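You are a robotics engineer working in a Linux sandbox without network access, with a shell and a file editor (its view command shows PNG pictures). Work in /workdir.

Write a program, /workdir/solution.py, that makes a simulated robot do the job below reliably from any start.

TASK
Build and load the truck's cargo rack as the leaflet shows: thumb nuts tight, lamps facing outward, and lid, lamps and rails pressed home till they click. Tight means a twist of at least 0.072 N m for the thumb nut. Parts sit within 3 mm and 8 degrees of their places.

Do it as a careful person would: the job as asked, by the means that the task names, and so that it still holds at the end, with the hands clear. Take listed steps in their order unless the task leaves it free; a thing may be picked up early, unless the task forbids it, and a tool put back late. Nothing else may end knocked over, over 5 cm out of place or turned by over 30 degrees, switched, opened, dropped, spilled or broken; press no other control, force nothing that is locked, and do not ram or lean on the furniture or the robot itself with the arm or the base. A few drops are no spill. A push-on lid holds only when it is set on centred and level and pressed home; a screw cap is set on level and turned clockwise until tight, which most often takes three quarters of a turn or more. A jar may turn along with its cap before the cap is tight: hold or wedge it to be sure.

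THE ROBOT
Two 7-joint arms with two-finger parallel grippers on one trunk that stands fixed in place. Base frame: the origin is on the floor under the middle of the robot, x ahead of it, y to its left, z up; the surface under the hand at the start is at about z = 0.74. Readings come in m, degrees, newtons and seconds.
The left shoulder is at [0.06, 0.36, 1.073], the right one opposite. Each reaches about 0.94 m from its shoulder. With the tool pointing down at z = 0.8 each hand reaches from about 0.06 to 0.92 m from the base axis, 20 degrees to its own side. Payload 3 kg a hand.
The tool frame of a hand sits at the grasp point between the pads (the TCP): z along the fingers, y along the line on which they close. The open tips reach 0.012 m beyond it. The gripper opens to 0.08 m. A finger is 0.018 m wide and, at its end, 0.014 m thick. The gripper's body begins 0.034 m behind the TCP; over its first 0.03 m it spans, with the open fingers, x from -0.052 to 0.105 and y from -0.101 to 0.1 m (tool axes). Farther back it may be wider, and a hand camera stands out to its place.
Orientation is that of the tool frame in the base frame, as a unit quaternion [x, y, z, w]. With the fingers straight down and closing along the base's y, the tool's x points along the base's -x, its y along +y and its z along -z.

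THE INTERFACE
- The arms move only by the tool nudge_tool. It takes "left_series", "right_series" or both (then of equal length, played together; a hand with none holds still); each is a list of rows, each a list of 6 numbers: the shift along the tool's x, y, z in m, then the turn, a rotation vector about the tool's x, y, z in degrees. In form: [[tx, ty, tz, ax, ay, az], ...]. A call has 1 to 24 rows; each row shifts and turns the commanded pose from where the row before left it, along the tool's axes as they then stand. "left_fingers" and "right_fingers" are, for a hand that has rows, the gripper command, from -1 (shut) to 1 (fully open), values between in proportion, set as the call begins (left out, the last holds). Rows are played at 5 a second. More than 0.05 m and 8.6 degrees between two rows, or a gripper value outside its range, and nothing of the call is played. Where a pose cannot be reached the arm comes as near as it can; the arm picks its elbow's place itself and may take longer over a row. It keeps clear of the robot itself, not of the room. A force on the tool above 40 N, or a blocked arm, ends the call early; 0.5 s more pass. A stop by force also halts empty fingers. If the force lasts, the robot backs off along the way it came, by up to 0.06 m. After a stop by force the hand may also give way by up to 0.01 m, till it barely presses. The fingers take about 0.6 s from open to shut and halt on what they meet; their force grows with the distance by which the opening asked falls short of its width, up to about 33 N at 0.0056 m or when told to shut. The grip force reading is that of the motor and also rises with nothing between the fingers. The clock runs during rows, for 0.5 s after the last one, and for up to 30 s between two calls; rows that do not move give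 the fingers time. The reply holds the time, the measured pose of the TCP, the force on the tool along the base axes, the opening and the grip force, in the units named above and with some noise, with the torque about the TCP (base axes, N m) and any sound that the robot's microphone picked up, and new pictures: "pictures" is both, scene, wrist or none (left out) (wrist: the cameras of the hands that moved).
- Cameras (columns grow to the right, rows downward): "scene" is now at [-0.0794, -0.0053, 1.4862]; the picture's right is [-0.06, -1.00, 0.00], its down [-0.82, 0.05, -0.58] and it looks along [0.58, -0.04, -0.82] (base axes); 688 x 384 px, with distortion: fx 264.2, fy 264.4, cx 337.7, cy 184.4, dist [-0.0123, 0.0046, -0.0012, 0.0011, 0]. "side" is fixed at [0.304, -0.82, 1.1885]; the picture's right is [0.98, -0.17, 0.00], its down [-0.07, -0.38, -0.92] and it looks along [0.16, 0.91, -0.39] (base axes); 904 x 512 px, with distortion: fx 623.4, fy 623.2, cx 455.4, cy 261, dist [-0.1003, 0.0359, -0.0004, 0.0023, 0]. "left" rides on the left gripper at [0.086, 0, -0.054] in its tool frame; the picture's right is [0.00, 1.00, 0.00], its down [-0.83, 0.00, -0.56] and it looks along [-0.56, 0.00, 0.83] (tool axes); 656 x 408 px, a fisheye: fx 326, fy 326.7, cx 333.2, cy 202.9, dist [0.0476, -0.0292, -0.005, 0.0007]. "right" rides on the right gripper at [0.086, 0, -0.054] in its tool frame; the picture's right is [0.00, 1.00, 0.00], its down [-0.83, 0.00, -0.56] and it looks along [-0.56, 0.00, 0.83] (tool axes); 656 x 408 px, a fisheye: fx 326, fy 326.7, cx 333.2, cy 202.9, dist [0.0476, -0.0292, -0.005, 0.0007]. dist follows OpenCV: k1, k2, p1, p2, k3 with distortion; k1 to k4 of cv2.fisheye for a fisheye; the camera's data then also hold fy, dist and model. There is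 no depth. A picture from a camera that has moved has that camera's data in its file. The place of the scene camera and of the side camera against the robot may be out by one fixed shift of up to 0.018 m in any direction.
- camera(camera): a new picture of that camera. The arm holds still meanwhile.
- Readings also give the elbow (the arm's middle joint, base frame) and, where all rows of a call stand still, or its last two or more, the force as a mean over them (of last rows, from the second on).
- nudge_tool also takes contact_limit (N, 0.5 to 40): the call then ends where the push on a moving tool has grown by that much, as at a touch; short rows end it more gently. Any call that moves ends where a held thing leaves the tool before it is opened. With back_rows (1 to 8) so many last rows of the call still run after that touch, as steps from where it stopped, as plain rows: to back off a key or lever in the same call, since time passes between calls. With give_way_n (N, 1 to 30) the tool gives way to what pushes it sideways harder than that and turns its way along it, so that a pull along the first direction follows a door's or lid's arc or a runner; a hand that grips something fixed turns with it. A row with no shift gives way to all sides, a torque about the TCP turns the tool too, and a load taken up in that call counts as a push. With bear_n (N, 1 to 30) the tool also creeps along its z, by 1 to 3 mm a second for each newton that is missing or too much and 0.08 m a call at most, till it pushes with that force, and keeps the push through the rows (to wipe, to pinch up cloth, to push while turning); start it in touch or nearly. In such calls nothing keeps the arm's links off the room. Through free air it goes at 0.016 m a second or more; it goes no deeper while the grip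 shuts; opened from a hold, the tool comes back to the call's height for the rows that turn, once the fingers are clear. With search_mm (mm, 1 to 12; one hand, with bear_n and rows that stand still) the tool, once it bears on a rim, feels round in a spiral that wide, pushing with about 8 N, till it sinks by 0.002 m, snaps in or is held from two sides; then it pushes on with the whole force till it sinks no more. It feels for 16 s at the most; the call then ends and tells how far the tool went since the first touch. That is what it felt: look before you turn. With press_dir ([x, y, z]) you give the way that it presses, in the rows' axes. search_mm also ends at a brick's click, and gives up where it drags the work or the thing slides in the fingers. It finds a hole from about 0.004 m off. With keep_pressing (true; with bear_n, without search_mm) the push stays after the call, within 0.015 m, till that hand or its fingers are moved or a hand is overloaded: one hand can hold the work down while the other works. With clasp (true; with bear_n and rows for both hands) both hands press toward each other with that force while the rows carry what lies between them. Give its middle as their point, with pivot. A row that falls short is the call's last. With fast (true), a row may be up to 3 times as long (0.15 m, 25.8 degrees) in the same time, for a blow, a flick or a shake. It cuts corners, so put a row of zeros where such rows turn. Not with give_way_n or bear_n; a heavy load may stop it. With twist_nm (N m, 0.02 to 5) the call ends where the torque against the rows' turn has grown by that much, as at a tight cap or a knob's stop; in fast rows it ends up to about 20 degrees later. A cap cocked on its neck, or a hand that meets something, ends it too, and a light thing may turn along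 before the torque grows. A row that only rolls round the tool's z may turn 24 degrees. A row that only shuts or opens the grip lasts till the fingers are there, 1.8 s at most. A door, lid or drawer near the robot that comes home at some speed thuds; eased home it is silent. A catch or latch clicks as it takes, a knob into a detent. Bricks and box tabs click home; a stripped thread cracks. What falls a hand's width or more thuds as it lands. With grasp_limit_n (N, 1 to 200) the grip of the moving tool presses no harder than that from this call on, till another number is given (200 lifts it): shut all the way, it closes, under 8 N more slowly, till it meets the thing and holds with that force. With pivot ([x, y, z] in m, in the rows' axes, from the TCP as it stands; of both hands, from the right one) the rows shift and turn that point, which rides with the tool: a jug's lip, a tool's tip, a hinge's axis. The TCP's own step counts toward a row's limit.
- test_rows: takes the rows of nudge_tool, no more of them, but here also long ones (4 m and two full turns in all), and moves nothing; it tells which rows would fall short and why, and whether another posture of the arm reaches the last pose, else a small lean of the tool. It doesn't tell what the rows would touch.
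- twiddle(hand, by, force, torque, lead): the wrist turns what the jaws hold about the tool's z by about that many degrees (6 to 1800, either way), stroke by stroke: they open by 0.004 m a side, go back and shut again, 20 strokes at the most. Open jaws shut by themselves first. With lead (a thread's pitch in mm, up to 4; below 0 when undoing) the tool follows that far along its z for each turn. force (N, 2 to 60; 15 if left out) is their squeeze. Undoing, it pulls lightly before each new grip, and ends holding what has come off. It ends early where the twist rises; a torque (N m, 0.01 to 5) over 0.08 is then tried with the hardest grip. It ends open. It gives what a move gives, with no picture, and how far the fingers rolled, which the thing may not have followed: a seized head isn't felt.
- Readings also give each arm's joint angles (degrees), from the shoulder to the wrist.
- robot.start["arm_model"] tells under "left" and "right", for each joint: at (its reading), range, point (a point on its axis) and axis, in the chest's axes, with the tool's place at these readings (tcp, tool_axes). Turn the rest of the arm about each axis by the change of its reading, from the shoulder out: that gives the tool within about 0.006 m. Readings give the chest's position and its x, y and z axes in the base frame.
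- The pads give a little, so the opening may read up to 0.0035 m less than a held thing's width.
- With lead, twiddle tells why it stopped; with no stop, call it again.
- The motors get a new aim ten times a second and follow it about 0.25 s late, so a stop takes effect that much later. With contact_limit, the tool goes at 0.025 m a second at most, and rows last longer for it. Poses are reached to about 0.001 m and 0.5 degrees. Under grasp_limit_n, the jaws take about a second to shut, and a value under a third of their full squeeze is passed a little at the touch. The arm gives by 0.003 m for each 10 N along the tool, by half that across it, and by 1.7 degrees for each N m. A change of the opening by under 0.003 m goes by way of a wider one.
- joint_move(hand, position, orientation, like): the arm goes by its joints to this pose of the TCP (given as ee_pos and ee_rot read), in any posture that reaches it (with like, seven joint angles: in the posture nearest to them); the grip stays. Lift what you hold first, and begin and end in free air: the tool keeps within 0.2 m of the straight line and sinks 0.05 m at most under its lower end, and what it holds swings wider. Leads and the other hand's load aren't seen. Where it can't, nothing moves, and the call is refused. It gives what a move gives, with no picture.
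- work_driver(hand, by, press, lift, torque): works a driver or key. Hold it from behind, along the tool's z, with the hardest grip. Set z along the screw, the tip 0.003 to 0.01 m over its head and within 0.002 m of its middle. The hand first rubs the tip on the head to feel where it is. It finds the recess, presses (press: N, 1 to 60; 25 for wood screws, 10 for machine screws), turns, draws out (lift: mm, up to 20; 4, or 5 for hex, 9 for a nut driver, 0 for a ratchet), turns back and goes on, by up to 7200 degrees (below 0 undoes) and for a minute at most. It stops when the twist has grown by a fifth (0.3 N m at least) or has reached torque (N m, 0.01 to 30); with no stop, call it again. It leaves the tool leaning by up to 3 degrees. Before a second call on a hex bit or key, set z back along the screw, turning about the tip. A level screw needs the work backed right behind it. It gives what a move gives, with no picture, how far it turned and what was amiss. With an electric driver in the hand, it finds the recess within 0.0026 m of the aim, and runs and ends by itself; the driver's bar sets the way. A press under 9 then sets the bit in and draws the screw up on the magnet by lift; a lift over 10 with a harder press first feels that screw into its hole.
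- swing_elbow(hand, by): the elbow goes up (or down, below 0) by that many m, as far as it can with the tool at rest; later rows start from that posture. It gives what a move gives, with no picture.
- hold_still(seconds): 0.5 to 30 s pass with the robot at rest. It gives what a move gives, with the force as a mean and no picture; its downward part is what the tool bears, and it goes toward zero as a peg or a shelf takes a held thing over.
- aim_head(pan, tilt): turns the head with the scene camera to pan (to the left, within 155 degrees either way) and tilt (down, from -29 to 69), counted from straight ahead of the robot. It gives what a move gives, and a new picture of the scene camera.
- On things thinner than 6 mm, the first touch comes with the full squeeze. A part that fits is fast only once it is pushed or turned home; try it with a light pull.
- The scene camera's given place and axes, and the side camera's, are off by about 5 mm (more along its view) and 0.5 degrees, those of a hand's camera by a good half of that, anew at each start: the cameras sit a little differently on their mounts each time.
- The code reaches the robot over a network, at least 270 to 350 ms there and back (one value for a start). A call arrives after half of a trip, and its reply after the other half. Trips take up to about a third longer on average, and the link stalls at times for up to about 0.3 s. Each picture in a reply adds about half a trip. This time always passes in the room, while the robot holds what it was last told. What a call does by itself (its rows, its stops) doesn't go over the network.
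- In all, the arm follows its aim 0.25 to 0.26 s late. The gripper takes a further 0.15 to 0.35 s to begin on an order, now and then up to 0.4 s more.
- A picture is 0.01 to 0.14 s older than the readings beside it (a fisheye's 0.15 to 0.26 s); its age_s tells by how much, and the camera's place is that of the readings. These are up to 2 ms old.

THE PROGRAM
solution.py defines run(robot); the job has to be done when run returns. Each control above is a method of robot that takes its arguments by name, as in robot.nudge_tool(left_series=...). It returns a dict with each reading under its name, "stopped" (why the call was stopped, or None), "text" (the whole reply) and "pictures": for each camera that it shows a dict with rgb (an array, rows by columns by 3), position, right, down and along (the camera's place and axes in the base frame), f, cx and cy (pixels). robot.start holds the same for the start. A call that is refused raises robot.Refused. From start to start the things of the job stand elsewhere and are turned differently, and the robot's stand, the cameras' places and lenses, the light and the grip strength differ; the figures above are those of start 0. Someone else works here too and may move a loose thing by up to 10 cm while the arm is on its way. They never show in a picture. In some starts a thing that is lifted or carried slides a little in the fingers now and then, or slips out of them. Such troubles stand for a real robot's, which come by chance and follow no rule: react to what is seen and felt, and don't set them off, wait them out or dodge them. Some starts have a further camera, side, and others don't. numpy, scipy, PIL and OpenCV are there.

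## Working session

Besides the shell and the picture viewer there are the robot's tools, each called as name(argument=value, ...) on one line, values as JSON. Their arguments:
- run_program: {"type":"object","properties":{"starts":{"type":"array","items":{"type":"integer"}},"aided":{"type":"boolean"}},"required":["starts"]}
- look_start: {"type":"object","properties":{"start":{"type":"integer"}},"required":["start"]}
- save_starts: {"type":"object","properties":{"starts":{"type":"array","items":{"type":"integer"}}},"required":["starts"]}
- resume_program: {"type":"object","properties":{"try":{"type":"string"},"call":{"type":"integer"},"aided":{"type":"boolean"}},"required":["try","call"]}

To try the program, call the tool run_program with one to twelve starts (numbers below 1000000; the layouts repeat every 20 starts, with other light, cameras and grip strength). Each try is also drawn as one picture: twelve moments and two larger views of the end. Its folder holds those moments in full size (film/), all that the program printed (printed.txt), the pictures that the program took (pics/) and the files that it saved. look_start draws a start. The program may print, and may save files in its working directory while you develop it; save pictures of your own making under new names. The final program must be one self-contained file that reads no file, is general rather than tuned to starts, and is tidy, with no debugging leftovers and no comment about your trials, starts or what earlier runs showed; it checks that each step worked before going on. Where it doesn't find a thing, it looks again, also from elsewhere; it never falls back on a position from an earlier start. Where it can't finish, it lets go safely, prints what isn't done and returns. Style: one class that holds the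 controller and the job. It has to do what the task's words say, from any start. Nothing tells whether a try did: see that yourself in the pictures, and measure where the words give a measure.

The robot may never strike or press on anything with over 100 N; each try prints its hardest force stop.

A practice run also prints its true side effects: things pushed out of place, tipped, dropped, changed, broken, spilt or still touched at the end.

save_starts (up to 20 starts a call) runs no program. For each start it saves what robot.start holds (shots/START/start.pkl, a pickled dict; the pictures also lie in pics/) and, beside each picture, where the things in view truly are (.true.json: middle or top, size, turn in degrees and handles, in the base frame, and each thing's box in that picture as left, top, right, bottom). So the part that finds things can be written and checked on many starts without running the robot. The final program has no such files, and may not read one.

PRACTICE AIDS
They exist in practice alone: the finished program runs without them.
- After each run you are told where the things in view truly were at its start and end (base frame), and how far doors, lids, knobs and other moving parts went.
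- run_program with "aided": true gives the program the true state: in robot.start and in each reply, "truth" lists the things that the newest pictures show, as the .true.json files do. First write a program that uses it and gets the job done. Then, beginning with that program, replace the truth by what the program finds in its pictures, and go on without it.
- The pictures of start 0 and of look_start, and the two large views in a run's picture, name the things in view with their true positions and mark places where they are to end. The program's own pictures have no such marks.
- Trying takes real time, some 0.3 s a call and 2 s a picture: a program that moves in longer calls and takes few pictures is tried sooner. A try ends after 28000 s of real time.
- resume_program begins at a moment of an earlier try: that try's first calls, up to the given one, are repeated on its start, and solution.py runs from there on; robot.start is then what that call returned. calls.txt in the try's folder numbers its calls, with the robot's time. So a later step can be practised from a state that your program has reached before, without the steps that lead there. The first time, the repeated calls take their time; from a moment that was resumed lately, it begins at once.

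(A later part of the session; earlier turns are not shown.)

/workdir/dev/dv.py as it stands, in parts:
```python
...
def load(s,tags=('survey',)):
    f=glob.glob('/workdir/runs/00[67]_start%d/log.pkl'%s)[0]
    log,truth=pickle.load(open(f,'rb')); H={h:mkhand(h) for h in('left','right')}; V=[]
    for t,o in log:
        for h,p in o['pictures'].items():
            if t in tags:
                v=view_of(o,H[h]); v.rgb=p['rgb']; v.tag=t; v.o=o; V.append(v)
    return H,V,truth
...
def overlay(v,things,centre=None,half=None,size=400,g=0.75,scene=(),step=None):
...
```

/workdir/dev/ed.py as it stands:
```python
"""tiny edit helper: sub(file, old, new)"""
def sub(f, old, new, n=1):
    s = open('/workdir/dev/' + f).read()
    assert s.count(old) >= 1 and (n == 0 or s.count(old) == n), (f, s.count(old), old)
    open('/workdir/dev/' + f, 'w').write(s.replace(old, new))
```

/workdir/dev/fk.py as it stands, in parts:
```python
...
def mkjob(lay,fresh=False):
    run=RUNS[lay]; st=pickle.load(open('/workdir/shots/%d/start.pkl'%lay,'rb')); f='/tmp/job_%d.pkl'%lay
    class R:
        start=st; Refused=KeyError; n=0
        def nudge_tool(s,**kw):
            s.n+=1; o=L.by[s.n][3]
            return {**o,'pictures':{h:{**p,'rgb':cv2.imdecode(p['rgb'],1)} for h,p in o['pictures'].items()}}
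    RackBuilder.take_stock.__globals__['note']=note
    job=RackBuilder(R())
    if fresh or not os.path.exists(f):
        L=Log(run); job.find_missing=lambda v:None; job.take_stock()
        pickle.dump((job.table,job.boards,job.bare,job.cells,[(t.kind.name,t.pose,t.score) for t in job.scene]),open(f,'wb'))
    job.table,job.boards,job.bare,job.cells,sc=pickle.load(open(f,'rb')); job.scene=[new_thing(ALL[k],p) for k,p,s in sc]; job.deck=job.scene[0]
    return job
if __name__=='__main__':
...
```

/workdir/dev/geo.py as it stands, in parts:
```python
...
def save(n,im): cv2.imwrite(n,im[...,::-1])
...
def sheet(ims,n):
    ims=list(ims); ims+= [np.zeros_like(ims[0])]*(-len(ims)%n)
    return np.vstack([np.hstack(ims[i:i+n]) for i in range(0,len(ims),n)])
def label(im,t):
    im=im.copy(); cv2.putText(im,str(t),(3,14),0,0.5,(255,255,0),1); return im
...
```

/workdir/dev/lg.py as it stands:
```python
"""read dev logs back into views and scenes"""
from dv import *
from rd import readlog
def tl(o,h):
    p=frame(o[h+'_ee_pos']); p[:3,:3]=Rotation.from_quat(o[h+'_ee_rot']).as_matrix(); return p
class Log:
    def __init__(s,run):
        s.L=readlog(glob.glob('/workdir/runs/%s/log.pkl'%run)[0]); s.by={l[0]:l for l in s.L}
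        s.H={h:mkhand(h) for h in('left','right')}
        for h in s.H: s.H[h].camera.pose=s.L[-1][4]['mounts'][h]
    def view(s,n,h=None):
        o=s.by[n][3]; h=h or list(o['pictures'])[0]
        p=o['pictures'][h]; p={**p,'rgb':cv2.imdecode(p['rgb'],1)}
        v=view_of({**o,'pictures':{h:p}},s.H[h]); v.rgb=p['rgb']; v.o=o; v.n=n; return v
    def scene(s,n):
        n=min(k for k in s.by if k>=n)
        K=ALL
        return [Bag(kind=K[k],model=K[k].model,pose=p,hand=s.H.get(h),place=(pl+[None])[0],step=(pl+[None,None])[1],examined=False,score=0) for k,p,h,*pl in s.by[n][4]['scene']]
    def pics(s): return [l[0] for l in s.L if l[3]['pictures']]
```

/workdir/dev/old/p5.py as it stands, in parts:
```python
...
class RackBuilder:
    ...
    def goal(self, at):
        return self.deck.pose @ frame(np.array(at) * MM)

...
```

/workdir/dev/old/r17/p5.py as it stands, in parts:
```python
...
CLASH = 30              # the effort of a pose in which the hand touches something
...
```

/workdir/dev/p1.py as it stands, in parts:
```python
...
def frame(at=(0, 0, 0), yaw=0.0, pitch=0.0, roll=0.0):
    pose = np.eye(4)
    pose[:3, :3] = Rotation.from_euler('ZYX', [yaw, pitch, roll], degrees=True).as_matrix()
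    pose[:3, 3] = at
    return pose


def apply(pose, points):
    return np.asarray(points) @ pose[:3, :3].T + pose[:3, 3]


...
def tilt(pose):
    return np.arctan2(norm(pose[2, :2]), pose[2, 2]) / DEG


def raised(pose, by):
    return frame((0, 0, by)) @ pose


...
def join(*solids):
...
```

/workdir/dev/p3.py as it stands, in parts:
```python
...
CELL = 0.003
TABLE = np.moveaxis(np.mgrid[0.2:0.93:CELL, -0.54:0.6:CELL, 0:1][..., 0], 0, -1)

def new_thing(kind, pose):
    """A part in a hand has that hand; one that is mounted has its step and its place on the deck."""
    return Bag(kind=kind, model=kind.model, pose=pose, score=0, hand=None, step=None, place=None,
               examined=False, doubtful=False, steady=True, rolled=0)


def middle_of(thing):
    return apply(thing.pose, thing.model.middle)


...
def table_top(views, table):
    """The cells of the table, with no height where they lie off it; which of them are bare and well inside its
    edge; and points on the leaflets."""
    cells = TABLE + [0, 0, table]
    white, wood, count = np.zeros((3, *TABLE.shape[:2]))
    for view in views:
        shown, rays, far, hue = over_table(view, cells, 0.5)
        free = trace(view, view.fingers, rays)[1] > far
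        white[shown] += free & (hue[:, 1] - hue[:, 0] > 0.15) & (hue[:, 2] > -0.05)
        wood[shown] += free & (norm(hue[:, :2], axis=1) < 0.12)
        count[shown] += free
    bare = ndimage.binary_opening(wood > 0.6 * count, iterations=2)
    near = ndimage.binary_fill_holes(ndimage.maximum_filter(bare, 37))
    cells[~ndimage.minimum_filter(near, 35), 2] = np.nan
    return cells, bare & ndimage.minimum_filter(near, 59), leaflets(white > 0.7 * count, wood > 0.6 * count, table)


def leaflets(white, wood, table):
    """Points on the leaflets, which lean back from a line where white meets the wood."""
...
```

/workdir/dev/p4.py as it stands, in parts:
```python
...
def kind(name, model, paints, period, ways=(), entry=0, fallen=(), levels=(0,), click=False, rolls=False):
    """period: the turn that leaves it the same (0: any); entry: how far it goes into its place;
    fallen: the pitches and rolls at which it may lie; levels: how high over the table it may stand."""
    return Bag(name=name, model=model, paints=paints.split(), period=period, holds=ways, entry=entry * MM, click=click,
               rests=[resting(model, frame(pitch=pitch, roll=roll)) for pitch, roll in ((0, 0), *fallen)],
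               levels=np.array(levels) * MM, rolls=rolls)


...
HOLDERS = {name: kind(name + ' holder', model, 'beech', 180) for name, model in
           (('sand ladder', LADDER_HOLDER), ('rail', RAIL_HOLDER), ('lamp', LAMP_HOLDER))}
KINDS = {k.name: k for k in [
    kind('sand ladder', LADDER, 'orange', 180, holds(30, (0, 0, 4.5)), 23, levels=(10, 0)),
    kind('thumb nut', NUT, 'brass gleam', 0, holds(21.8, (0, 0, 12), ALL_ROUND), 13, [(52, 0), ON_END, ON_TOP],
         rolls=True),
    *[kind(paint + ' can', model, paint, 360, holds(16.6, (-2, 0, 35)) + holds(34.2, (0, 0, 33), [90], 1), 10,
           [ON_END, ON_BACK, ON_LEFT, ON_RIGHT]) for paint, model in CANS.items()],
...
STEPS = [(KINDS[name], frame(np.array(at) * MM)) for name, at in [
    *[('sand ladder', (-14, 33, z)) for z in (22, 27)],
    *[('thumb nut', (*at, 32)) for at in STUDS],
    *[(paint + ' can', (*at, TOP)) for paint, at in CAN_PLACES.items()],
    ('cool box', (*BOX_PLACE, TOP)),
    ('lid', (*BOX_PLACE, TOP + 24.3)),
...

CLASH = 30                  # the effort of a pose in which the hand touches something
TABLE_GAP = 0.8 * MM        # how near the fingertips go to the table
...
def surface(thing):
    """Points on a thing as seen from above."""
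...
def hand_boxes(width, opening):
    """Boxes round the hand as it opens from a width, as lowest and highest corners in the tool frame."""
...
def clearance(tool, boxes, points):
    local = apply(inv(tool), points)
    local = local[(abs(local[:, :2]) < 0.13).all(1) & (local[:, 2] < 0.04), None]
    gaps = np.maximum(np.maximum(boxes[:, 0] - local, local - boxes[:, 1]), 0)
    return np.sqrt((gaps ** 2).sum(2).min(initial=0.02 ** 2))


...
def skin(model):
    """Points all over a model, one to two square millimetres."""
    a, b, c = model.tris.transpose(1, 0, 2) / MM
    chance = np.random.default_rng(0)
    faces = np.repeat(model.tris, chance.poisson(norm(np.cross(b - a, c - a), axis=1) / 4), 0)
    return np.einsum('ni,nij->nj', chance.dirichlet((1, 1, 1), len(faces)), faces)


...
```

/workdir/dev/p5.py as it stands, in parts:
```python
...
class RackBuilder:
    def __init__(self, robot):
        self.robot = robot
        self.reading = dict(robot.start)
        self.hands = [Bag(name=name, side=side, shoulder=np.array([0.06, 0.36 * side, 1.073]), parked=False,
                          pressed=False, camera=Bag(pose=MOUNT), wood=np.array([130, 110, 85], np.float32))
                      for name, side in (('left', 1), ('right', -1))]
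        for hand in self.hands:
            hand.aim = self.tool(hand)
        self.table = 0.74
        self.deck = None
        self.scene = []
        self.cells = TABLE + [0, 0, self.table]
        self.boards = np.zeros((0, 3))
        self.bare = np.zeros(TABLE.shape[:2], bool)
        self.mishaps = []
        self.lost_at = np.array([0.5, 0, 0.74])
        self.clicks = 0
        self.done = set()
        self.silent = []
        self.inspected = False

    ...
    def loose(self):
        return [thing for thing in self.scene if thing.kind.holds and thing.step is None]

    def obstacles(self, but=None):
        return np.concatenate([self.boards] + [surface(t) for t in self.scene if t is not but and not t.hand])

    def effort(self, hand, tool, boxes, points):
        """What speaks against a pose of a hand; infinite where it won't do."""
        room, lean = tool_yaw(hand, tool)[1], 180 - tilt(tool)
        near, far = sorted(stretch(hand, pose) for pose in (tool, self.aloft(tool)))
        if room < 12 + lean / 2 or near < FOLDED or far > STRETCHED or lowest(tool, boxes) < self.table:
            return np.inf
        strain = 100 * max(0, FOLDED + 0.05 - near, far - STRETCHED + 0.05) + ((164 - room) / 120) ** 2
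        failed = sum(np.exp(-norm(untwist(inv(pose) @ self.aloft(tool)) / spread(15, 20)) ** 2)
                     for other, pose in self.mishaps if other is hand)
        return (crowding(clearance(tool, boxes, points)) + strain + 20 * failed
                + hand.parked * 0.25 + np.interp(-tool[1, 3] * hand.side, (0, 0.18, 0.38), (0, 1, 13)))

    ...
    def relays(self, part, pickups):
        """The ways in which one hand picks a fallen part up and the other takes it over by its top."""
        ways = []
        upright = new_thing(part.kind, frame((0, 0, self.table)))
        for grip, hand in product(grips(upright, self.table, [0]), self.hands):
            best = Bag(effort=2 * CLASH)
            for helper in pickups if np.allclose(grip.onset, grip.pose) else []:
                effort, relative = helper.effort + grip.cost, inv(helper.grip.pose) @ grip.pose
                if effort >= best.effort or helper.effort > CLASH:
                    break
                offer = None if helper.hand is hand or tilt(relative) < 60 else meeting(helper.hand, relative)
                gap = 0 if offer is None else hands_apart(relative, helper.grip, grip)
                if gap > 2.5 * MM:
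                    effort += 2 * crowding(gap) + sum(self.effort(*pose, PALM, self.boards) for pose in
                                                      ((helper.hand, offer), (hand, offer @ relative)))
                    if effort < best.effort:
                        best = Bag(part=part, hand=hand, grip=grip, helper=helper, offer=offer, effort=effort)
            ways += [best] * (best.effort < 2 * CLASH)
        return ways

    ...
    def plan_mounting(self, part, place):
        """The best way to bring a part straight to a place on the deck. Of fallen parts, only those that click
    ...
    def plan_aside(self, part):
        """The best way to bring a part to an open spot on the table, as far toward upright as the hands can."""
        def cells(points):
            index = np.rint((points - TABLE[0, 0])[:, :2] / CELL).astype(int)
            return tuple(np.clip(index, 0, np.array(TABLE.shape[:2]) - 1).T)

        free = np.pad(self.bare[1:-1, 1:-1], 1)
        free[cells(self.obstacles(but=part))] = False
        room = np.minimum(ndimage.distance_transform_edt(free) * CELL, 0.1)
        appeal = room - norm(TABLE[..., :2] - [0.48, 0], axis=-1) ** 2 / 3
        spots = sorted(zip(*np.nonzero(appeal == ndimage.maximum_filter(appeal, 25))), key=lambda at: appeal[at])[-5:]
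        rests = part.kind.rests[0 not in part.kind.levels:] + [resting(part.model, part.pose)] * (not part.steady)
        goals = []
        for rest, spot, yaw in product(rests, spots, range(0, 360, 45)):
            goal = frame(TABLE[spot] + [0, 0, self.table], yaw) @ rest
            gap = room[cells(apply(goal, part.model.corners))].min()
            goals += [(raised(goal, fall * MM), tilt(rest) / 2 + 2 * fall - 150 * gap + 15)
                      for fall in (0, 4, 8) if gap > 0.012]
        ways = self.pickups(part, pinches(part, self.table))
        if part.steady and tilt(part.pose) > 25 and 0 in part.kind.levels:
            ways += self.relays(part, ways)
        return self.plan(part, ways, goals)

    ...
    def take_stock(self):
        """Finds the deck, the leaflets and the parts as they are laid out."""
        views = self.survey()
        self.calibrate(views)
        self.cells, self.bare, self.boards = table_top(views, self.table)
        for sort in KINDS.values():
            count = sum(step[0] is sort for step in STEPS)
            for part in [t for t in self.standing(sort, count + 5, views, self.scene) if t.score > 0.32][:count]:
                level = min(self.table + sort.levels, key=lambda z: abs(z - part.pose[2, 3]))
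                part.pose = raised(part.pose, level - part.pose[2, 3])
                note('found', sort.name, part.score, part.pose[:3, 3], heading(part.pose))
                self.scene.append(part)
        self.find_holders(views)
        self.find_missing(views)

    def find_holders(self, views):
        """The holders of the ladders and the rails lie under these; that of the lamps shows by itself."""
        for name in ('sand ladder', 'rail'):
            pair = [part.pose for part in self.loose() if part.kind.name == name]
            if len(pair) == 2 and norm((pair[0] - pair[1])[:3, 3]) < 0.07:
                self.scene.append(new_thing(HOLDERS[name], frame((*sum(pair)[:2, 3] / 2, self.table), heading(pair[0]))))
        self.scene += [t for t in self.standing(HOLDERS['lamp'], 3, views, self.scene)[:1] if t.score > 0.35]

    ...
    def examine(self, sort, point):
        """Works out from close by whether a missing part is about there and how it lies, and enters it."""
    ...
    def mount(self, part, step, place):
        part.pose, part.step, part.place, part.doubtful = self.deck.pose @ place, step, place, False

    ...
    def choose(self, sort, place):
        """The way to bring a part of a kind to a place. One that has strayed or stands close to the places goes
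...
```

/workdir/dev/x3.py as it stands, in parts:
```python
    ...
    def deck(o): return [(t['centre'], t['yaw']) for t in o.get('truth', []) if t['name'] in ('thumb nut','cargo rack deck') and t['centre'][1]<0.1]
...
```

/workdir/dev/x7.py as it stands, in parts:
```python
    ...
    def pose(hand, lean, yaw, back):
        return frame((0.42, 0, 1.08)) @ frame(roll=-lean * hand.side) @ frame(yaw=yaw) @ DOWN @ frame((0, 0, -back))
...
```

```bash
cd /workdir/dev; export OMP_NUM_THREADS=1 OPENBLAS_NUM_THREADS=1; cat > pl1.py <<'EOF'
"""normal plans for all steps"""
from fk import *
for lay in map(int,sys.argv[1:]):
    job=mkjob(lay); out=[]; t=time.time()
    for k,(sort,place) in enumerate(STEPS):
        c=[job.plan_mounting(p,place) for p in job.loose() if p.kind is sort]
        if not c: out.append('-'); continue
        way=min(c,key=lambda w:min(w.cost,60)+200*min(0.08,norm([(job.deck.pose@at)[:3,3] for o,at in STEPS if o is sort]-w.part.pose[:3,3],axis=1).min()))
        out.append('%s%.0f'%(sort.name.split()[-1][:3],way.cost)+('/%.0f'%(180-tilt(way.goal@way.grip.pose)) if way.cost<np.inf and tilt(way.goal@way.grip.pose)<179 else ''))
        job.mount(way.part,k,inv(job.deck.pose)@way.goal if way.cost<np.inf else place)
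    print(lay,' '.join(out),'%.0fs'%(time.time()-t),flush=True)
EOF
(timeout 560 python3 pl1.py 0 1 2 3 4 5 6 7 8 9 > /tmp/a.txt 2>&1 &) ; timeout 560 python3 pl1.py 10 11 12 13 14 15 16 17 18 19; cat /tmp/a.txt
python3 - <<'EOF'
from fk import *
ims=[]
for lay in (0,3,6,9,12,17):
    job=mkjob(lay); im=np.zeros((*job.bare.shape,3),np.uint8); im[np.isfinite(job.cells[...,2])]=(70,70,70); im[job.bare]=(200,170,110)
    idx=np.clip(np.rint((job.obstacles()-TABLE[0,0])[:,:2]/CELL).astype(int),0,np.array(job.bare.shape)-1); im[tuple(idx.T)]=(0,90,255)
    ims.append(label(cv2.resize(im[::-1,::-1].copy(),None,fx=1.4,fy=1.4),lay))
save('../v/x.png',sheet(ims,3))
EOF
```

```text
10 lad19 lad29/15 nut4 nut8 can2 can2 can5 box1 lid2 che8 ext2 bot0 lam3 lam3 lam3 lam2 rai0 rai9 11s
11 lad6 lad13 nut4 nut4 can14/15 can2 can1 box1 lid3 che7 ext1 bot0 lam3 lam3 lam3 lam4 rai0 rai14/15 8s
12 lad6 lad13 nut4 nut4 can0 can2 can1 box1 lid3 che9 ext1 bot0 lam3 lam3 lam3 lam2 rai1 rai12 9s
13 lad6 lad10 nut4 nut4 can2 can2 can2 box1 lid7 che8 ext1 bot0 lam3 lam4 lam6/15 lam6/15 rai0 rai4 10s
14 lad8 lad12 nut4 nut9 can0 can2 can2 box1 lid9 che8 ext1 bot0 lam3 lam5 lam9 lam17 rai0 rai4 10s
15 lad6 lad13 nut4 nut4 can4 can2 can1 box1 lid4/15 che7 ext1 bot0 lam3 lam3 lam3 lam42 rai0 rai6 8s
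16 lad6 lad13 nut4 nut4 can1 can2 can2 box31/15 lid6 che8 ext1 bot0 lam3 lam3 lam3 lam2 rai0 rai5 8s
17 lad6 lad13 nut4 nut13 can2 can10/15 can2 box6 lid6 che8 ext2 bot1 lam3 lam4 lam6 lam11 rai1 rai4 11s
18 lad6 lad10 nut4 nut4 can1 can6/15 can2 box1 lid5 che7 ext1 bot1 lam3 lam3 lam4 lam4 rai0 rai4 8s
19 lad6 lad13 nut4 nut4 can1 can2 can6/15 box1 lid3 che8/15 ext1 bot0 lam3 lam3 lam3 lam2 rai0 rai7 10s
0 lad7 lad15 nut4 nut4 can1 can2 can2 box6/15 lid3 che7 ext1 bot2 lam3 lam3 lam3 lam5 rai0 rai4 8s
1 lad10 lad13 nut4 nut4 can1 can2 can1 box3 lid3 che9 ext1 bot1 lam3 lam3 lam3 lam6 rai0 rai4 11s
2 lad6 lad9 nut4 nut4 can1 can2 can2 box1 lid3 che7 ext1 bot0 lam3 lam3 lam3 lam2 rai0 rai4 9s
3 lad6 lad18/15 nut5 nut8 can0 can2 can1 box9/15 lid6 che9 ext7 bot2 lam3 lam3 lam3 lam2 rai0 rai4 9s
4 lad6 lad17 nut4 nut5 can2 can1 can6/15 box2 lid3 che7 ext2 bot0 lam7 lam3 lam3 lam5 rai0 rai5 9s
5 lad10 lad19 nut4 nut4 can1 can2 can5/15 box2 lid7/15 che7 ext1 bot0 lam3 lam3 lam3 lam3 rai0 rai4 9s
6 lad6 lad10 nut4 nut4 can1 can2 can2 box1 lid19/15 che7 ext1 bot0 lam3 lam3 lam5 - rai0 rai4 9s
7 lad6 lad9 nut4 nut4 can0 can2 can2 box0 lid3 che9 ext1 bot0 lam3 lam3 lam3 lam2 rai0 rai5 9s
8 lad7 lad24/30 nut4 nut4 can10 can3 can2 box1 lid6 che7 ext1 bot1 lam7 lam3 lam3 lam2 rai0 rai4 9s
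9 lad6 lad12 nut4 nut5 can0 can2 can2 box1 lid8/15 che8 ext5/15 bot2 lam3 lam3 lam3 lam14 rai0 rai15 8s
```

View /workdir/v/x.png

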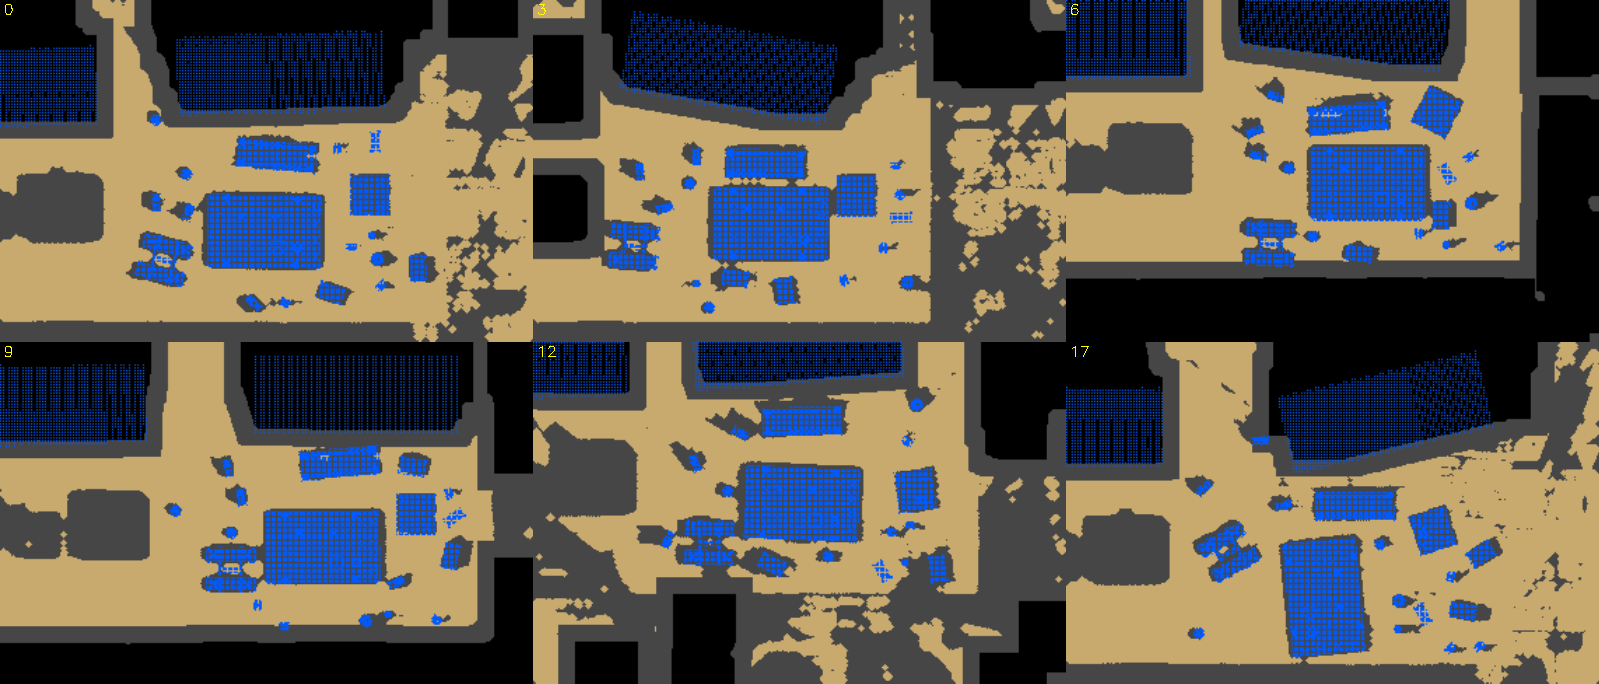

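```bash
cd /workdir/dev; export OMP_NUM_THREADS=1 OPENBLAS_NUM_THREADS=1; cat > e9.py <<'EOF'
from ed import sub
sub('p3.py','''    """The cells of the table, with no height where they lie off it; which of them are bare and well inside its
    edge; and points on the leaflets."""''','''    """The cells of the table, with no height where they lie off it; which are bare; and points on the leaflets."""''')
sub('p3.py','''bare & ndimage.minimum_filter(near, 59), leaflets''','''bare, leaflets''')
sub('p3.py','''def new_thing(kind, pose):''','''def cells_of(points):
    index = np.rint((points - TABLE[0, 0])[:, :2] / CELL).astype(int)
    return tuple(np.clip(index, 0, np.array(TABLE.shape[:2]) - 1).T)


def among(things):
    """The cells that lie well inside the outline round these things, and so are sure to be on the table."""
    points = np.concatenate([apply(thing.pose, thing.model.corners) for thing in things])
    hull = cv2.convexHull(np.stack(cells_of(points)[::-1], 1).astype(np.int32))
    return ndimage.binary_erosion(cv2.fillConvexPoly(np.zeros(TABLE.shape[:2], np.uint8), hull, 1), iterations=7)


def new_thing(kind, pose):''')
sub('p5.py','''        def cells(points):
            index = np.rint((points - TABLE[0, 0])[:, :2] / CELL).astype(int)
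            return tuple(np.clip(index, 0, np.array(TABLE.shape[:2]) - 1).T)

''','')
sub('p5.py','free[cells(self','free[cells_of(self'); sub('p5.py','room[cells(apply','room[cells_of(apply')
sub('p5.py','''        appeal = room - norm(TABLE[..., :2] - [0.48, 0], axis=-1) ** 2 / 3
        spots = sorted(zip(*np.nonzero(appeal == ndimage.maximum_filter(appeal, 25))), key=lambda at: appeal[at])[-5:]
''','''        appeal = room + self.area - norm(TABLE[..., :2] - [0.48, 0], axis=-1) ** 2 / 3
        spots = zip(*np.nonzero(self.area & (appeal == ndimage.maximum_filter(appeal, 25))))
        spots = sorted(spots, key=lambda spot: appeal[spot])[-6:]
''')
sub('p5.py','''        self.bare = np.zeros(TABLE.shape[:2], bool)
''','''        self.bare = self.area = np.zeros(TABLE.shape[:2], bool)
''')
sub('p5.py','''        self.find_holders(views)
''','''        self.find_holders(views)
        self.area = among(self.scene)
''')
sub('fk.py','''job.deck=job.scene[0]
''','''job.deck=job.scene[0]; job.area=among(job.scene)
''')
EOF
python3 e9.py; cat > pl2.py <<'EOF'
"""random fallen poses on the table: does the planner get the part mounted?  pl2.py seed0 seed1"""
from fk import *
def trial(seed,verbose=False):
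    rng=np.random.default_rng(seed); lay=seed%20; job=mkjob(lay); k=rng.integers(18)
    for j,(sort,place) in enumerate(STEPS[:k]):
        p=[p for p in job.loose() if p.kind is sort]
        if p: job.mount(p[0],j,place)
    sort,place=STEPS[k]; p=[p for p in job.loose() if p.kind is sort]
    if not p: return
    part=p[0]; a=part.pose[:3,3]; b=(job.deck.pose@place)[:3,3]; pts=job.obstacles(but=part)
    rests=sort.rests[1:] or sort.rests; rest=rests[rng.integers(len(rests))]
    from scipy.spatial import cKDTree
    tree=cKDTree(pts[pts[:,2]<job.table+0.06][:,:2])
    for _ in range(500):
        xy=a[:2]+(b-a)[:2]*rng.uniform(0,0.8)+rng.normal(size=2)*0.035
        part.pose=frame((*xy,job.table),rng.uniform(0,360))@rest
        S=apply(part.pose,skin(part.model)[::5])
        if tree.query(S[:,:2])[0].min()>0.003 and xy[0]>0.25 and job.bare[cells_of(S)].mean()>0.3: break
    else: return
    part.examined=True; log=['%d L%d %s T%.0f'%(seed,lay,sort.name,tilt(part.pose))]
    job.rehearse=lambda way: True
    def aside(way):
        log.append('%s%s>%.0f e%.0f l%.0f>%.0f'%('' if way.part is part else '['+way.part.kind.name+']','RELAY' if way.helper else '',tilt(way.goal),way.effort,180-tilt(way.part.pose@(way.helper or way).grip.pose),180-tilt(way.goal@way.grip.pose))+(' CLASH' if way.effort>CLASH else ''))
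        q=way.part; q.pose=raised(way.goal,job.table-apply(way.goal,q.model.corners)[:,2].min()); q.examined=True
    job.set_aside=aside; t=time.time()
    try:
        way=job.choose(sort,place); log.append('%sIN e%.0f l%.0f'%('RELAY ' if way.helper else '',way.effort,180-tilt(way.goal@way.grip.pose))+(' CLASH' if way.effort>CLASH else '')+('' if way.part is part else ' OTHER'))
    except Setback as e: log.append('FAIL')
    print(' | '.join(log),'%.0fs'%(time.time()-t),flush=True)
    return job,part
if __name__=='__main__':
    for seed in range(int(sys.argv[1]),int(sys.argv[2])): trial(seed)
EOF
(timeout 400 python3 pl2.py 0 40 > /tmp/a.txt 2>&1 &) ; timeout 400 python3 pl2.py 40 80 > /tmp/b.txt 2>&1; cat /tmp/a.txt /tmp/b.txt | cut -c1-200
```

```text
Traceback (most recent call last):
  File "/workdir/dev/pl2.py", line 32, in <module>
    for seed in range(int(sys.argv[1]),int(sys.argv[2])): trial(seed)
                                                          ~~~~~^^^^^^
  File "/workdir/dev/pl2.py", line 27, in trial
    way=job.choose(sort,place); log.append('%sIN e%.0f l%.0f'%('RELAY ' if way.helper else '',way.effort,180-tilt(way.goal@way.grip.pose))+(' CLASH' if way.effort>CLASH else '')+('' if way.part is par
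  File "<string>", line 644, in choose
  File "<string>", line 644, in <genexpr>
  File "<string>", line 243, in plan_mounting
  File "<string>", line 220, in relays
TypeError: can't multiply sequence by non-int of type 'numpy.bool'
40 L0 extinguisher T90 | [lamp]>0 e1 l0>0 | >0 e51 l15>75 CLASH | IN e2 l0 5s
Traceback (most recent call last):
  File "/workdir/dev/pl2.py", line 32, in <module>
    for seed in range(int(sys.argv[1]),int(sys.argv[2])): trial(seed)
                                                          ~~~~~^^^^^^
  File "/workdir/dev/pl2.py", line 27, in trial
    way=job.choose(sort,place); log.append('%sIN e%.0f l%.0f'%('RELAY ' if way.helper else '',way.effort,180-tilt(way.goal@way.grip.pose))+(' CLASH' if way.effort>CLASH else '')+('' if way.part is par
  File "<string>", line 651, in choose
  File "<string>", line 264, in plan_aside
  File "<string>", line 220, in relays
TypeError: can't multiply sequence by non-int of type 'numpy.bool'
```

```bash
cd /workdir/dev; export OMP_NUM_THREADS=1 OPENBLAS_NUM_THREADS=1; cat > e9.py <<'EOF'
from ed import sub
sub('p5.py','''            ways += [best] * (best.effort < 2 * CLASH)
''','''            if best.effort < 2 * CLASH:
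                ways.append(best)
''')
EOF
python3 e9.py; (timeout 400 python3 pl2.py 0 40 > /tmp/a.txt 2>&1 &) ; timeout 400 python3 pl2.py 40 80 > /tmp/b.txt 2>&1; sleep 20; cat /tmp/a.txt /tmp/b.txt | cut -c1-200
```

```text
0 L0 lamp T72 | >72 e10 l30>30 | IN e5 l72 4s
1 L1 lid T180 | RELAY IN e9 l0 1s
2 L2 lamp T90 | RELAY IN e15 l0 1s
3 L3 lamp T90 | RELAY IN e16 l0 2s
4 L4 lamp T72 | IN e11 l42 2s
5 L5 lamp T72 | >0 e15 l15>57 | IN e4 l0 3s
6 L6 lid T180 | RELAY IN e9 l0 2s
8 L8 lamp T90 | >90 e14 l0>0 | RELAY IN e16 l0 6s
9 L9 cool box T180 | RELAY>0 e3 l0>0 | IN e1 l0 2s
10 L10 lamp T72 | RELAY IN e28 l0 1s
11 L11 thumb nut T52 | >0 e12 l30>22 | IN e4 l0 5s
12 L12 gas bottle T90 | RELAY>0 e9 l0>0 | IN e0 l0 5s
13 L13 rail T90 | RELAY IN e20 l0 2s
14 L14 thumb nut T180 | RELAY>0 e14 l0>0 | IN e4 l0 35s
15 L15 rail T90 | >90 e64 l15>15 CLASH | RELAY IN e21 l0 4s
16 L16 tool chest T90 | RELAY>0 e11 l0>0 | IN e7 l0 3s
17 L17 lamp T72 | IN e12 l27 1s
18 L18 rail T90 | >90 e55 l0>0 CLASH | RELAY IN e15 l0 4s
19 L19 extinguisher T90 | RELAY>0 e9 l0>0 | IN e2 l0 3s
20 L0 rail T90 | FAIL 2s
21 L1 green can T90 | RELAY>0 e10 l0>0 | IN e2 l0 3s
22 L2 lamp T90 | RELAY IN e17 l0 1s
23 L3 sand ladder T0 | IN e1 l0 0s
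24 L4 red can T90 | RELAY>0 e10 l0>0 | IN e2 l0 2s
25 L5 tool chest T90 | RELAY>0 e9 l15>0 | IN e7 l0 4s
27 L7 sand ladder T0 | IN e0 l0 0s
28 L8 gas bottle T180 | RELAY>0 e5 l0>0 | IN e0 l0 10s
29 L9 rail T90 | >90 e61 l0>0 CLASH | >90 e61 l0>0 CLASH | >90 e61 l0>0 CLASH | >90 e61 l0>0 CLASH | >90 e61 l0>0 CLASH | >90 e61 l0>0 CLASH | >90 e61 l0>0 CLASH | >90 e61 l0>0 CLASH | >90 e61 l0>0 CL
40 L0 extinguisher T90 | [lamp]>0 e1 l0>0 | >0 e51 l15>75 CLASH | IN e2 l0 5s
41 L1 gas bottle T180 | RELAY>0 e5 l0>0 | IN e0 l0 9s
42 L2 sand ladder T0 | >0 e29 l0>0 | IN e7 l0 0s
43 L3 tool chest T90 | RELAY>0 e11 l0>0 | IN e7 l0 6s
44 L4 lamp T90 | RELAY IN e26 l0 2s
45 L5 rail T90 | >90 e49 l0>0 CLASH | RELAY IN e16 l0 5s
46 L6 tool chest T156 | RELAY>0 e3 l0>0 | IN e8 l0 3s
47 L7 sand ladder T0 | IN e4 l0 0s
48 L8 thumb nut T90 | RELAY>0 e29 l15>0 | IN e4 l0 8s
49 L9 sand ladder T0 | >0 e20 l15>15 | IN e0 l0 1s
50 L10 lamp T72 | RELAY IN e27 l0 2s
51 L11 red can T90 | RELAY>0 e5 l0>0 | IN e3 l0 2s
52 L12 rail T90 | >90 e59 l15>15 CLASH | RELAY IN e26 l0 2s
53 L13 lamp T90 | RELAY IN e19 l0 2s
54 L14 green can T90 | RELAY>0 e4 l0>0 | IN e2 l0 2s
55 L15 rail T90 | >90 e64 l15>15 CLASH | RELAY IN e24 l0 1s
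56 L16 red can T90 | RELAY>0 e5 l0>0 | IN e2 l0 3s
57 L17 sand ladder T0 | IN e8 l0 0s
58 L18 tool chest T90 | RELAY>0 e7 l15>0 | IN e8 l0 3s
59 L19 lamp T72 | IN e23 l27 1s
60 L0 thumb nut T52 | >0 e9 l15>37 | IN e4 l0 2s
61 L1 cool box T90 | RELAY>0 e6 l15>0 | IN e1 l0 2s
62 L2 lid T180 | RELAY IN e6 l0 1s
63 L3 lid T180 | RELAY IN e9 l0 1s
64 L4 tool chest T156 | RELAY>0 e4 l0>0 | IN e7 l0 2s
65 L5 thumb nut T52 | >0 e7 l0>52 | IN e4 l0 2s
66 L6 rail T90 | RELAY IN e21 l0 1s
67 L7 lamp T90 | RELAY IN e17 l0 1s
68 L8 lid T90 | RELAY IN e11 l0 1s
69 L9 sand ladder T0 | [thumb nut]>0 e5 l0>0 | [green can]>0 e2 l0>0 | [sand ladder]>0 e16 l15>15 | IN e0 l0 OTHER 8s
70 L10 gas bottle T90 | RELAY>0 e20 l15>0 | IN e0 l0 6s
71 L11 rail T90 | FAIL 1s
72 L12 rail T90 | >90 e60 l15>15 CLASH | RELAY IN e24 l0 1s
73 L13 lamp T90 | RELAY IN e16 l0 1s
74 L14 thumb nut T180 | RELAY>0 e13 l0>0 | IN e4 l0 21s
75 L15 gas bottle T90 | RELAY>0 e9 l0>0 | IN e0 l0 4s
76 L16 extinguisher T90 | RELAY>0 e7 l0>0 | IN e1 l0 4s
77 L17 sand ladder T0 | IN e15 l0 0s
78 L18 lamp T90 | RELAY IN e29 l0 2s
79 L19 sand ladder T0 | IN e8 l0 0s
```

```bash
cd /workdir/dev; export OMP_NUM_THREADS=1 OPENBLAS_NUM_THREADS=1; cat > e9.py <<'EOF'
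from ed import sub
sub('p4.py','CLASH = 30 ','CLASH = 60 ')
sub('p5.py','strain + 20 * failed','strain + CLASH / 2 * failed')
sub('p5.py','''            best = Bag(effort=2 * CLASH)''','''            best = Bag(effort=CLASH)''')
sub('p5.py','''                if effort >= best.effort or helper.effort > CLASH:''','''                if effort >= best.effort:''')
sub('p5.py','''            if best.effort < 2 * CLASH:''','''            if best.effort < CLASH:''')
sub('pl2.py','''+(' CLASH' if way.effort>CLASH else ''))
        q=''','''+why(way))
        q=''')
sub('pl2.py','''    def aside(way):''','''    def why(way):
        if way.effort<CLASH: return ''
        f=way.helper or way; out=' CLASH'
        for nm,tool,b in (('pick',way.part.pose@f.grip.onset,hand_boxes(f.grip.width,f.grip.opening)),('goal',way.goal@way.grip.pose,hand_boxes(way.grip.width,way.grip.width+0.004))):
            for n,P in [(t.kind.name,surface(t)) for t in job.scene if t is not way.part]+[('boards',job.boards)]:
                for part_,bb in (('palm',b[:4]),('fingers',b[4:])):
                    if clearance(tool,bb,P)<0.0003: out+=' %s:%s:%s'%(nm,part_,n)
        return out
    def aside(way):''')
sub('pl2.py','''+(' CLASH' if way.effort>CLASH else '')+(''','''+why(way)+(''')
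sub('pl2.py',"' | '.join(log)","' | '.join(log[:4]+log[4:][-1:])")
EOF
python3 e9.py; (timeout 500 python3 pl2.py 0 110 > /tmp/a.txt 2>&1 &) ; timeout 500 python3 pl2.py 110 220 > /tmp/b.txt 2>&1; sleep 20; cat /tmp/a.txt /tmp/b.txt | wc -l;  cat /tmp/a.txt /tmp/b.txt | grep "CLASH\|FAIL\|OTHER\|\[" | cut -c1-220
```

```text
188
15 L15 rail T90 | >90 e94 l15>15 CLASH pick:fingers:deck pick:fingers:rail pick:palm:lamp pick:palm:lamp pick:fingers:rail holder | RELAY IN e21 l0 4s
18 L18 rail T90 | >90 e85 l0>0 CLASH pick:fingers:rail holder pick:palm:boards | RELAY IN e15 l0 5s
20 L0 rail T90 | FAIL 3s
29 L9 rail T90 | >90 e91 l0>0 CLASH pick:fingers:deck pick:palm:thumb nut pick:fingers:rail | >90 e91 l0>0 CLASH pick:fingers:deck pick:fingers:rail pick:palm:lamp pick:palm:lamp | >90 e91 l0>0 CLASH pick:fingers:deck pi
30 L10 sand ladder T0 | [thumb nut]>0 e2 l0>0 | IN e80 l15 CLASH pick:fingers:deck pick:fingers:sand ladder holder 5s
40 L0 extinguisher T90 | [lamp]>0 e1 l0>0 | >0 e81 l15>75 CLASH pick:fingers:deck pick:palm:tool chest | IN e2 l0 5s
45 L5 rail T90 | >90 e79 l0>0 CLASH pick:fingers:rail holder pick:palm:boards | RELAY IN e16 l0 6s
52 L12 rail T90 | >90 e89 l15>15 CLASH pick:palm:lamp pick:fingers:rail holder | RELAY IN e26 l0 2s
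55 L15 rail T90 | >90 e94 l15>15 CLASH pick:fingers:deck pick:palm:rail pick:palm:tool chest | RELAY IN e24 l0 2s
69 L9 sand ladder T0 | [thumb nut]>0 e5 l0>0 | [green can]>0 e2 l0>0 | [sand ladder]>0 e16 l15>15 | IN e0 l0 OTHER 11s
71 L11 rail T90 | FAIL 1s
72 L12 rail T90 | >90 e90 l15>15 CLASH pick:fingers:deck pick:palm:rail pick:fingers:rail pick:palm:lamp pick:palm:lamp | RELAY IN e24 l0 2s
100 L0 lamp T72 | >0 e81 l45>27 CLASH pick:palm:rail pick:palm:boards | IN e3 l0 3s
112 L12 thumb nut T52 | [lamp]>0 e1 l0>0 | [lamp]>0 e1 l0>0 | [lamp]>0 e2 l0>0 | FAIL 51s
136 L16 rail T90 | FAIL 1s
143 L3 rail T90 | >90 e83 l0>0 CLASH pick:fingers:rail holder pick:palm:boards | RELAY IN e15 l0 5s
148 L8 sand ladder T0 | [thumb nut]>0 e5 l0>0 | [red can]>0 e2 l0>0 | IN e78 l0 CLASH pick:fingers:sand ladder holder 7s
156 L16 rail T90 | FAIL 1s
166 L6 rail T90 | >90 e80 l0>0 CLASH pick:fingers:rail holder | RELAY IN e15 l0 5s
169 L9 rail T90 | >90 e91 l0>0 CLASH pick:palm:lamp pick:palm:lamp | >90 e85 l0>0 CLASH pick:fingers:deck pick:palm:thumb nut | >90 e85 l0>0 CLASH pick:fingers:deck pick:palm:thumb nut | FAIL 35s
183 L3 rail T90 | >90 e83 l0>0 CLASH pick:fingers:deck pick:palm:gas bottle pick:palm:extinguisher | RELAY IN e23 l0 2s
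186 L6 sand ladder T0 | [thumb nut]>0 e2 l0>0 | [thumb nut]>0 e4 l0>0 | [thumb nut]>0 e2 l0>0 | FAIL 75s
194 L14 rail T90 | FAIL 4s
```

```bash
cd /workdir/dev; export OMP_NUM_THREADS=1 OPENBLAS_NUM_THREADS=1; ls /tmp/ex_*.pkl | wc -l; cat > exl.py <<'EOF'
from fk import *
def case(name):
    c=pickle.load(open(name if name[0]=='/' else '/tmp/ex_%s.pkl'%name,'rb'))
    job=RackBuilder.__new__(RackBuilder); job.scene=[]; job.done=set()
    for k,p,pl,st in c['scene']:
        t=new_thing(ALL[k],p); t.place=pl; t.step=st; job.scene.append(t)
    job.scene+=[new_thing(HOLDERS[k],p) for k,p in c['holders']]
    job.deck=job.scene[0]; job.table=job.deck.pose[2,3]; job.cells=c['cells']; job.look_round=lambda p:c['views']
    return job,KINDS[c['kind']],c
EOF
python3 - <<'EOF'
from exl import *
ims=[]
for n in ('017_start20_231','017_start22_709','017_start21_146','017_start47_098'):
    job,sort,c=case(n); print(n,c['truth'] and (c['truth']['centre'],c['truth']['foot_top_z']),c['line'][:200])
    t=time.time(); p=job.examine(sort,c['point']); print(p and (p.score,middle_of(p),p.pose[2,:3]),time.time()-t)
    ims+=[overlay(v,[p] if p else [],centre=c['point'],half=0.055,size=330,scene=job.scene) for v in c['views']]
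save('../v/x.png',sheet(ims,6))
EOF
```

```text
82
017_start20_231 ([0.423, -0.105, 0.768], [0.74, 0.796])       ## examine cool box [0.423 -0.107 0.764] [0.218 423 -105 759 0.09 0.06 0.994] [0.199 423 -106 762 -0.158 -0.0966 -0.983]Traceback (most recent call last):
  File "<stdin>", line 5, in <module>
  File "<string>", line 434, in examine
NameError: name 'note' is not defined. Did you mean: 'None'?
```

```bash
cd /workdir/dev; export OMP_NUM_THREADS=1 OPENBLAS_NUM_THREADS=1; echo "def note(*a): pass" >> dv.py
python3 - <<'EOF'
from exl import *
ims=[]
for n in ('017_start20_231','017_start22_709','017_start21_146','017_start47_098'):
    job,sort,c=case(n); print(n,c['truth'] and (c['truth']['centre'],c['truth']['foot_top_z']),c['line'][:200])
    t=time.time(); p=job.examine(sort,c['point']); print(p and (p.score,middle_of(p),p.pose[2,:3]),time.time()-t)
    ims+=[overlay(v,[p] if p else [],centre=c['point'],half=0.055,size=300,scene=job.scene) for v in c['views']]
save('../v/x.png',sheet(ims,6))
EOF
```

```text
017_start20_231 ([0.423, -0.105, 0.768], [0.74, 0.796])       ## examine cool box [0.423 -0.107 0.764] [0.218 423 -105 759 0.09 0.06 0.994] [0.199 423 -106 762 -0.158 -0.0966 -0.983]
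None 17.234134912490845
017_start22_709 None       ## examine cool box [0.539 -0.03 0.777] [0.226 542 -25.5 760 -0.166 -0.353 -0.921] [0.202 543 -28.8 772 0.06 0.01 0.998]
None 17.790931224822998
017_start21_146 ([0.394, 0.131, 0.758], [0.74, 0.776])       ## examine red can [0.394 0.13 0.757] [0.364 394 131 758 0.00 0.91 0.414] [0.261 395 131 751 0.08 0.972 0.223] [0.256 394 131 751 -0.05 -0.983 0.179]
(np.float64(0.3636593635884975), array([0.39, 0.13, 0.76]), array([0.  , 0.91, 0.41])) 12.23298192024231
017_start47_098 ([0.407, -0.034, 0.748], [0.732, 0.764])       ## examine lamp [0.407 -0.04 0.748] [0.422 403 -31 744 0.09 0.194 0.977] [0.372 407 -34 748 0.102 0.934 0.342] [0.325 403 -29 745 0.01 -0.09 0.996]
(np.float64(0.42225498126907285), array([ 0.4 , -0.03,  0.74]), array([0.09, 0.19, 0.98])) 13.72134518623352
```

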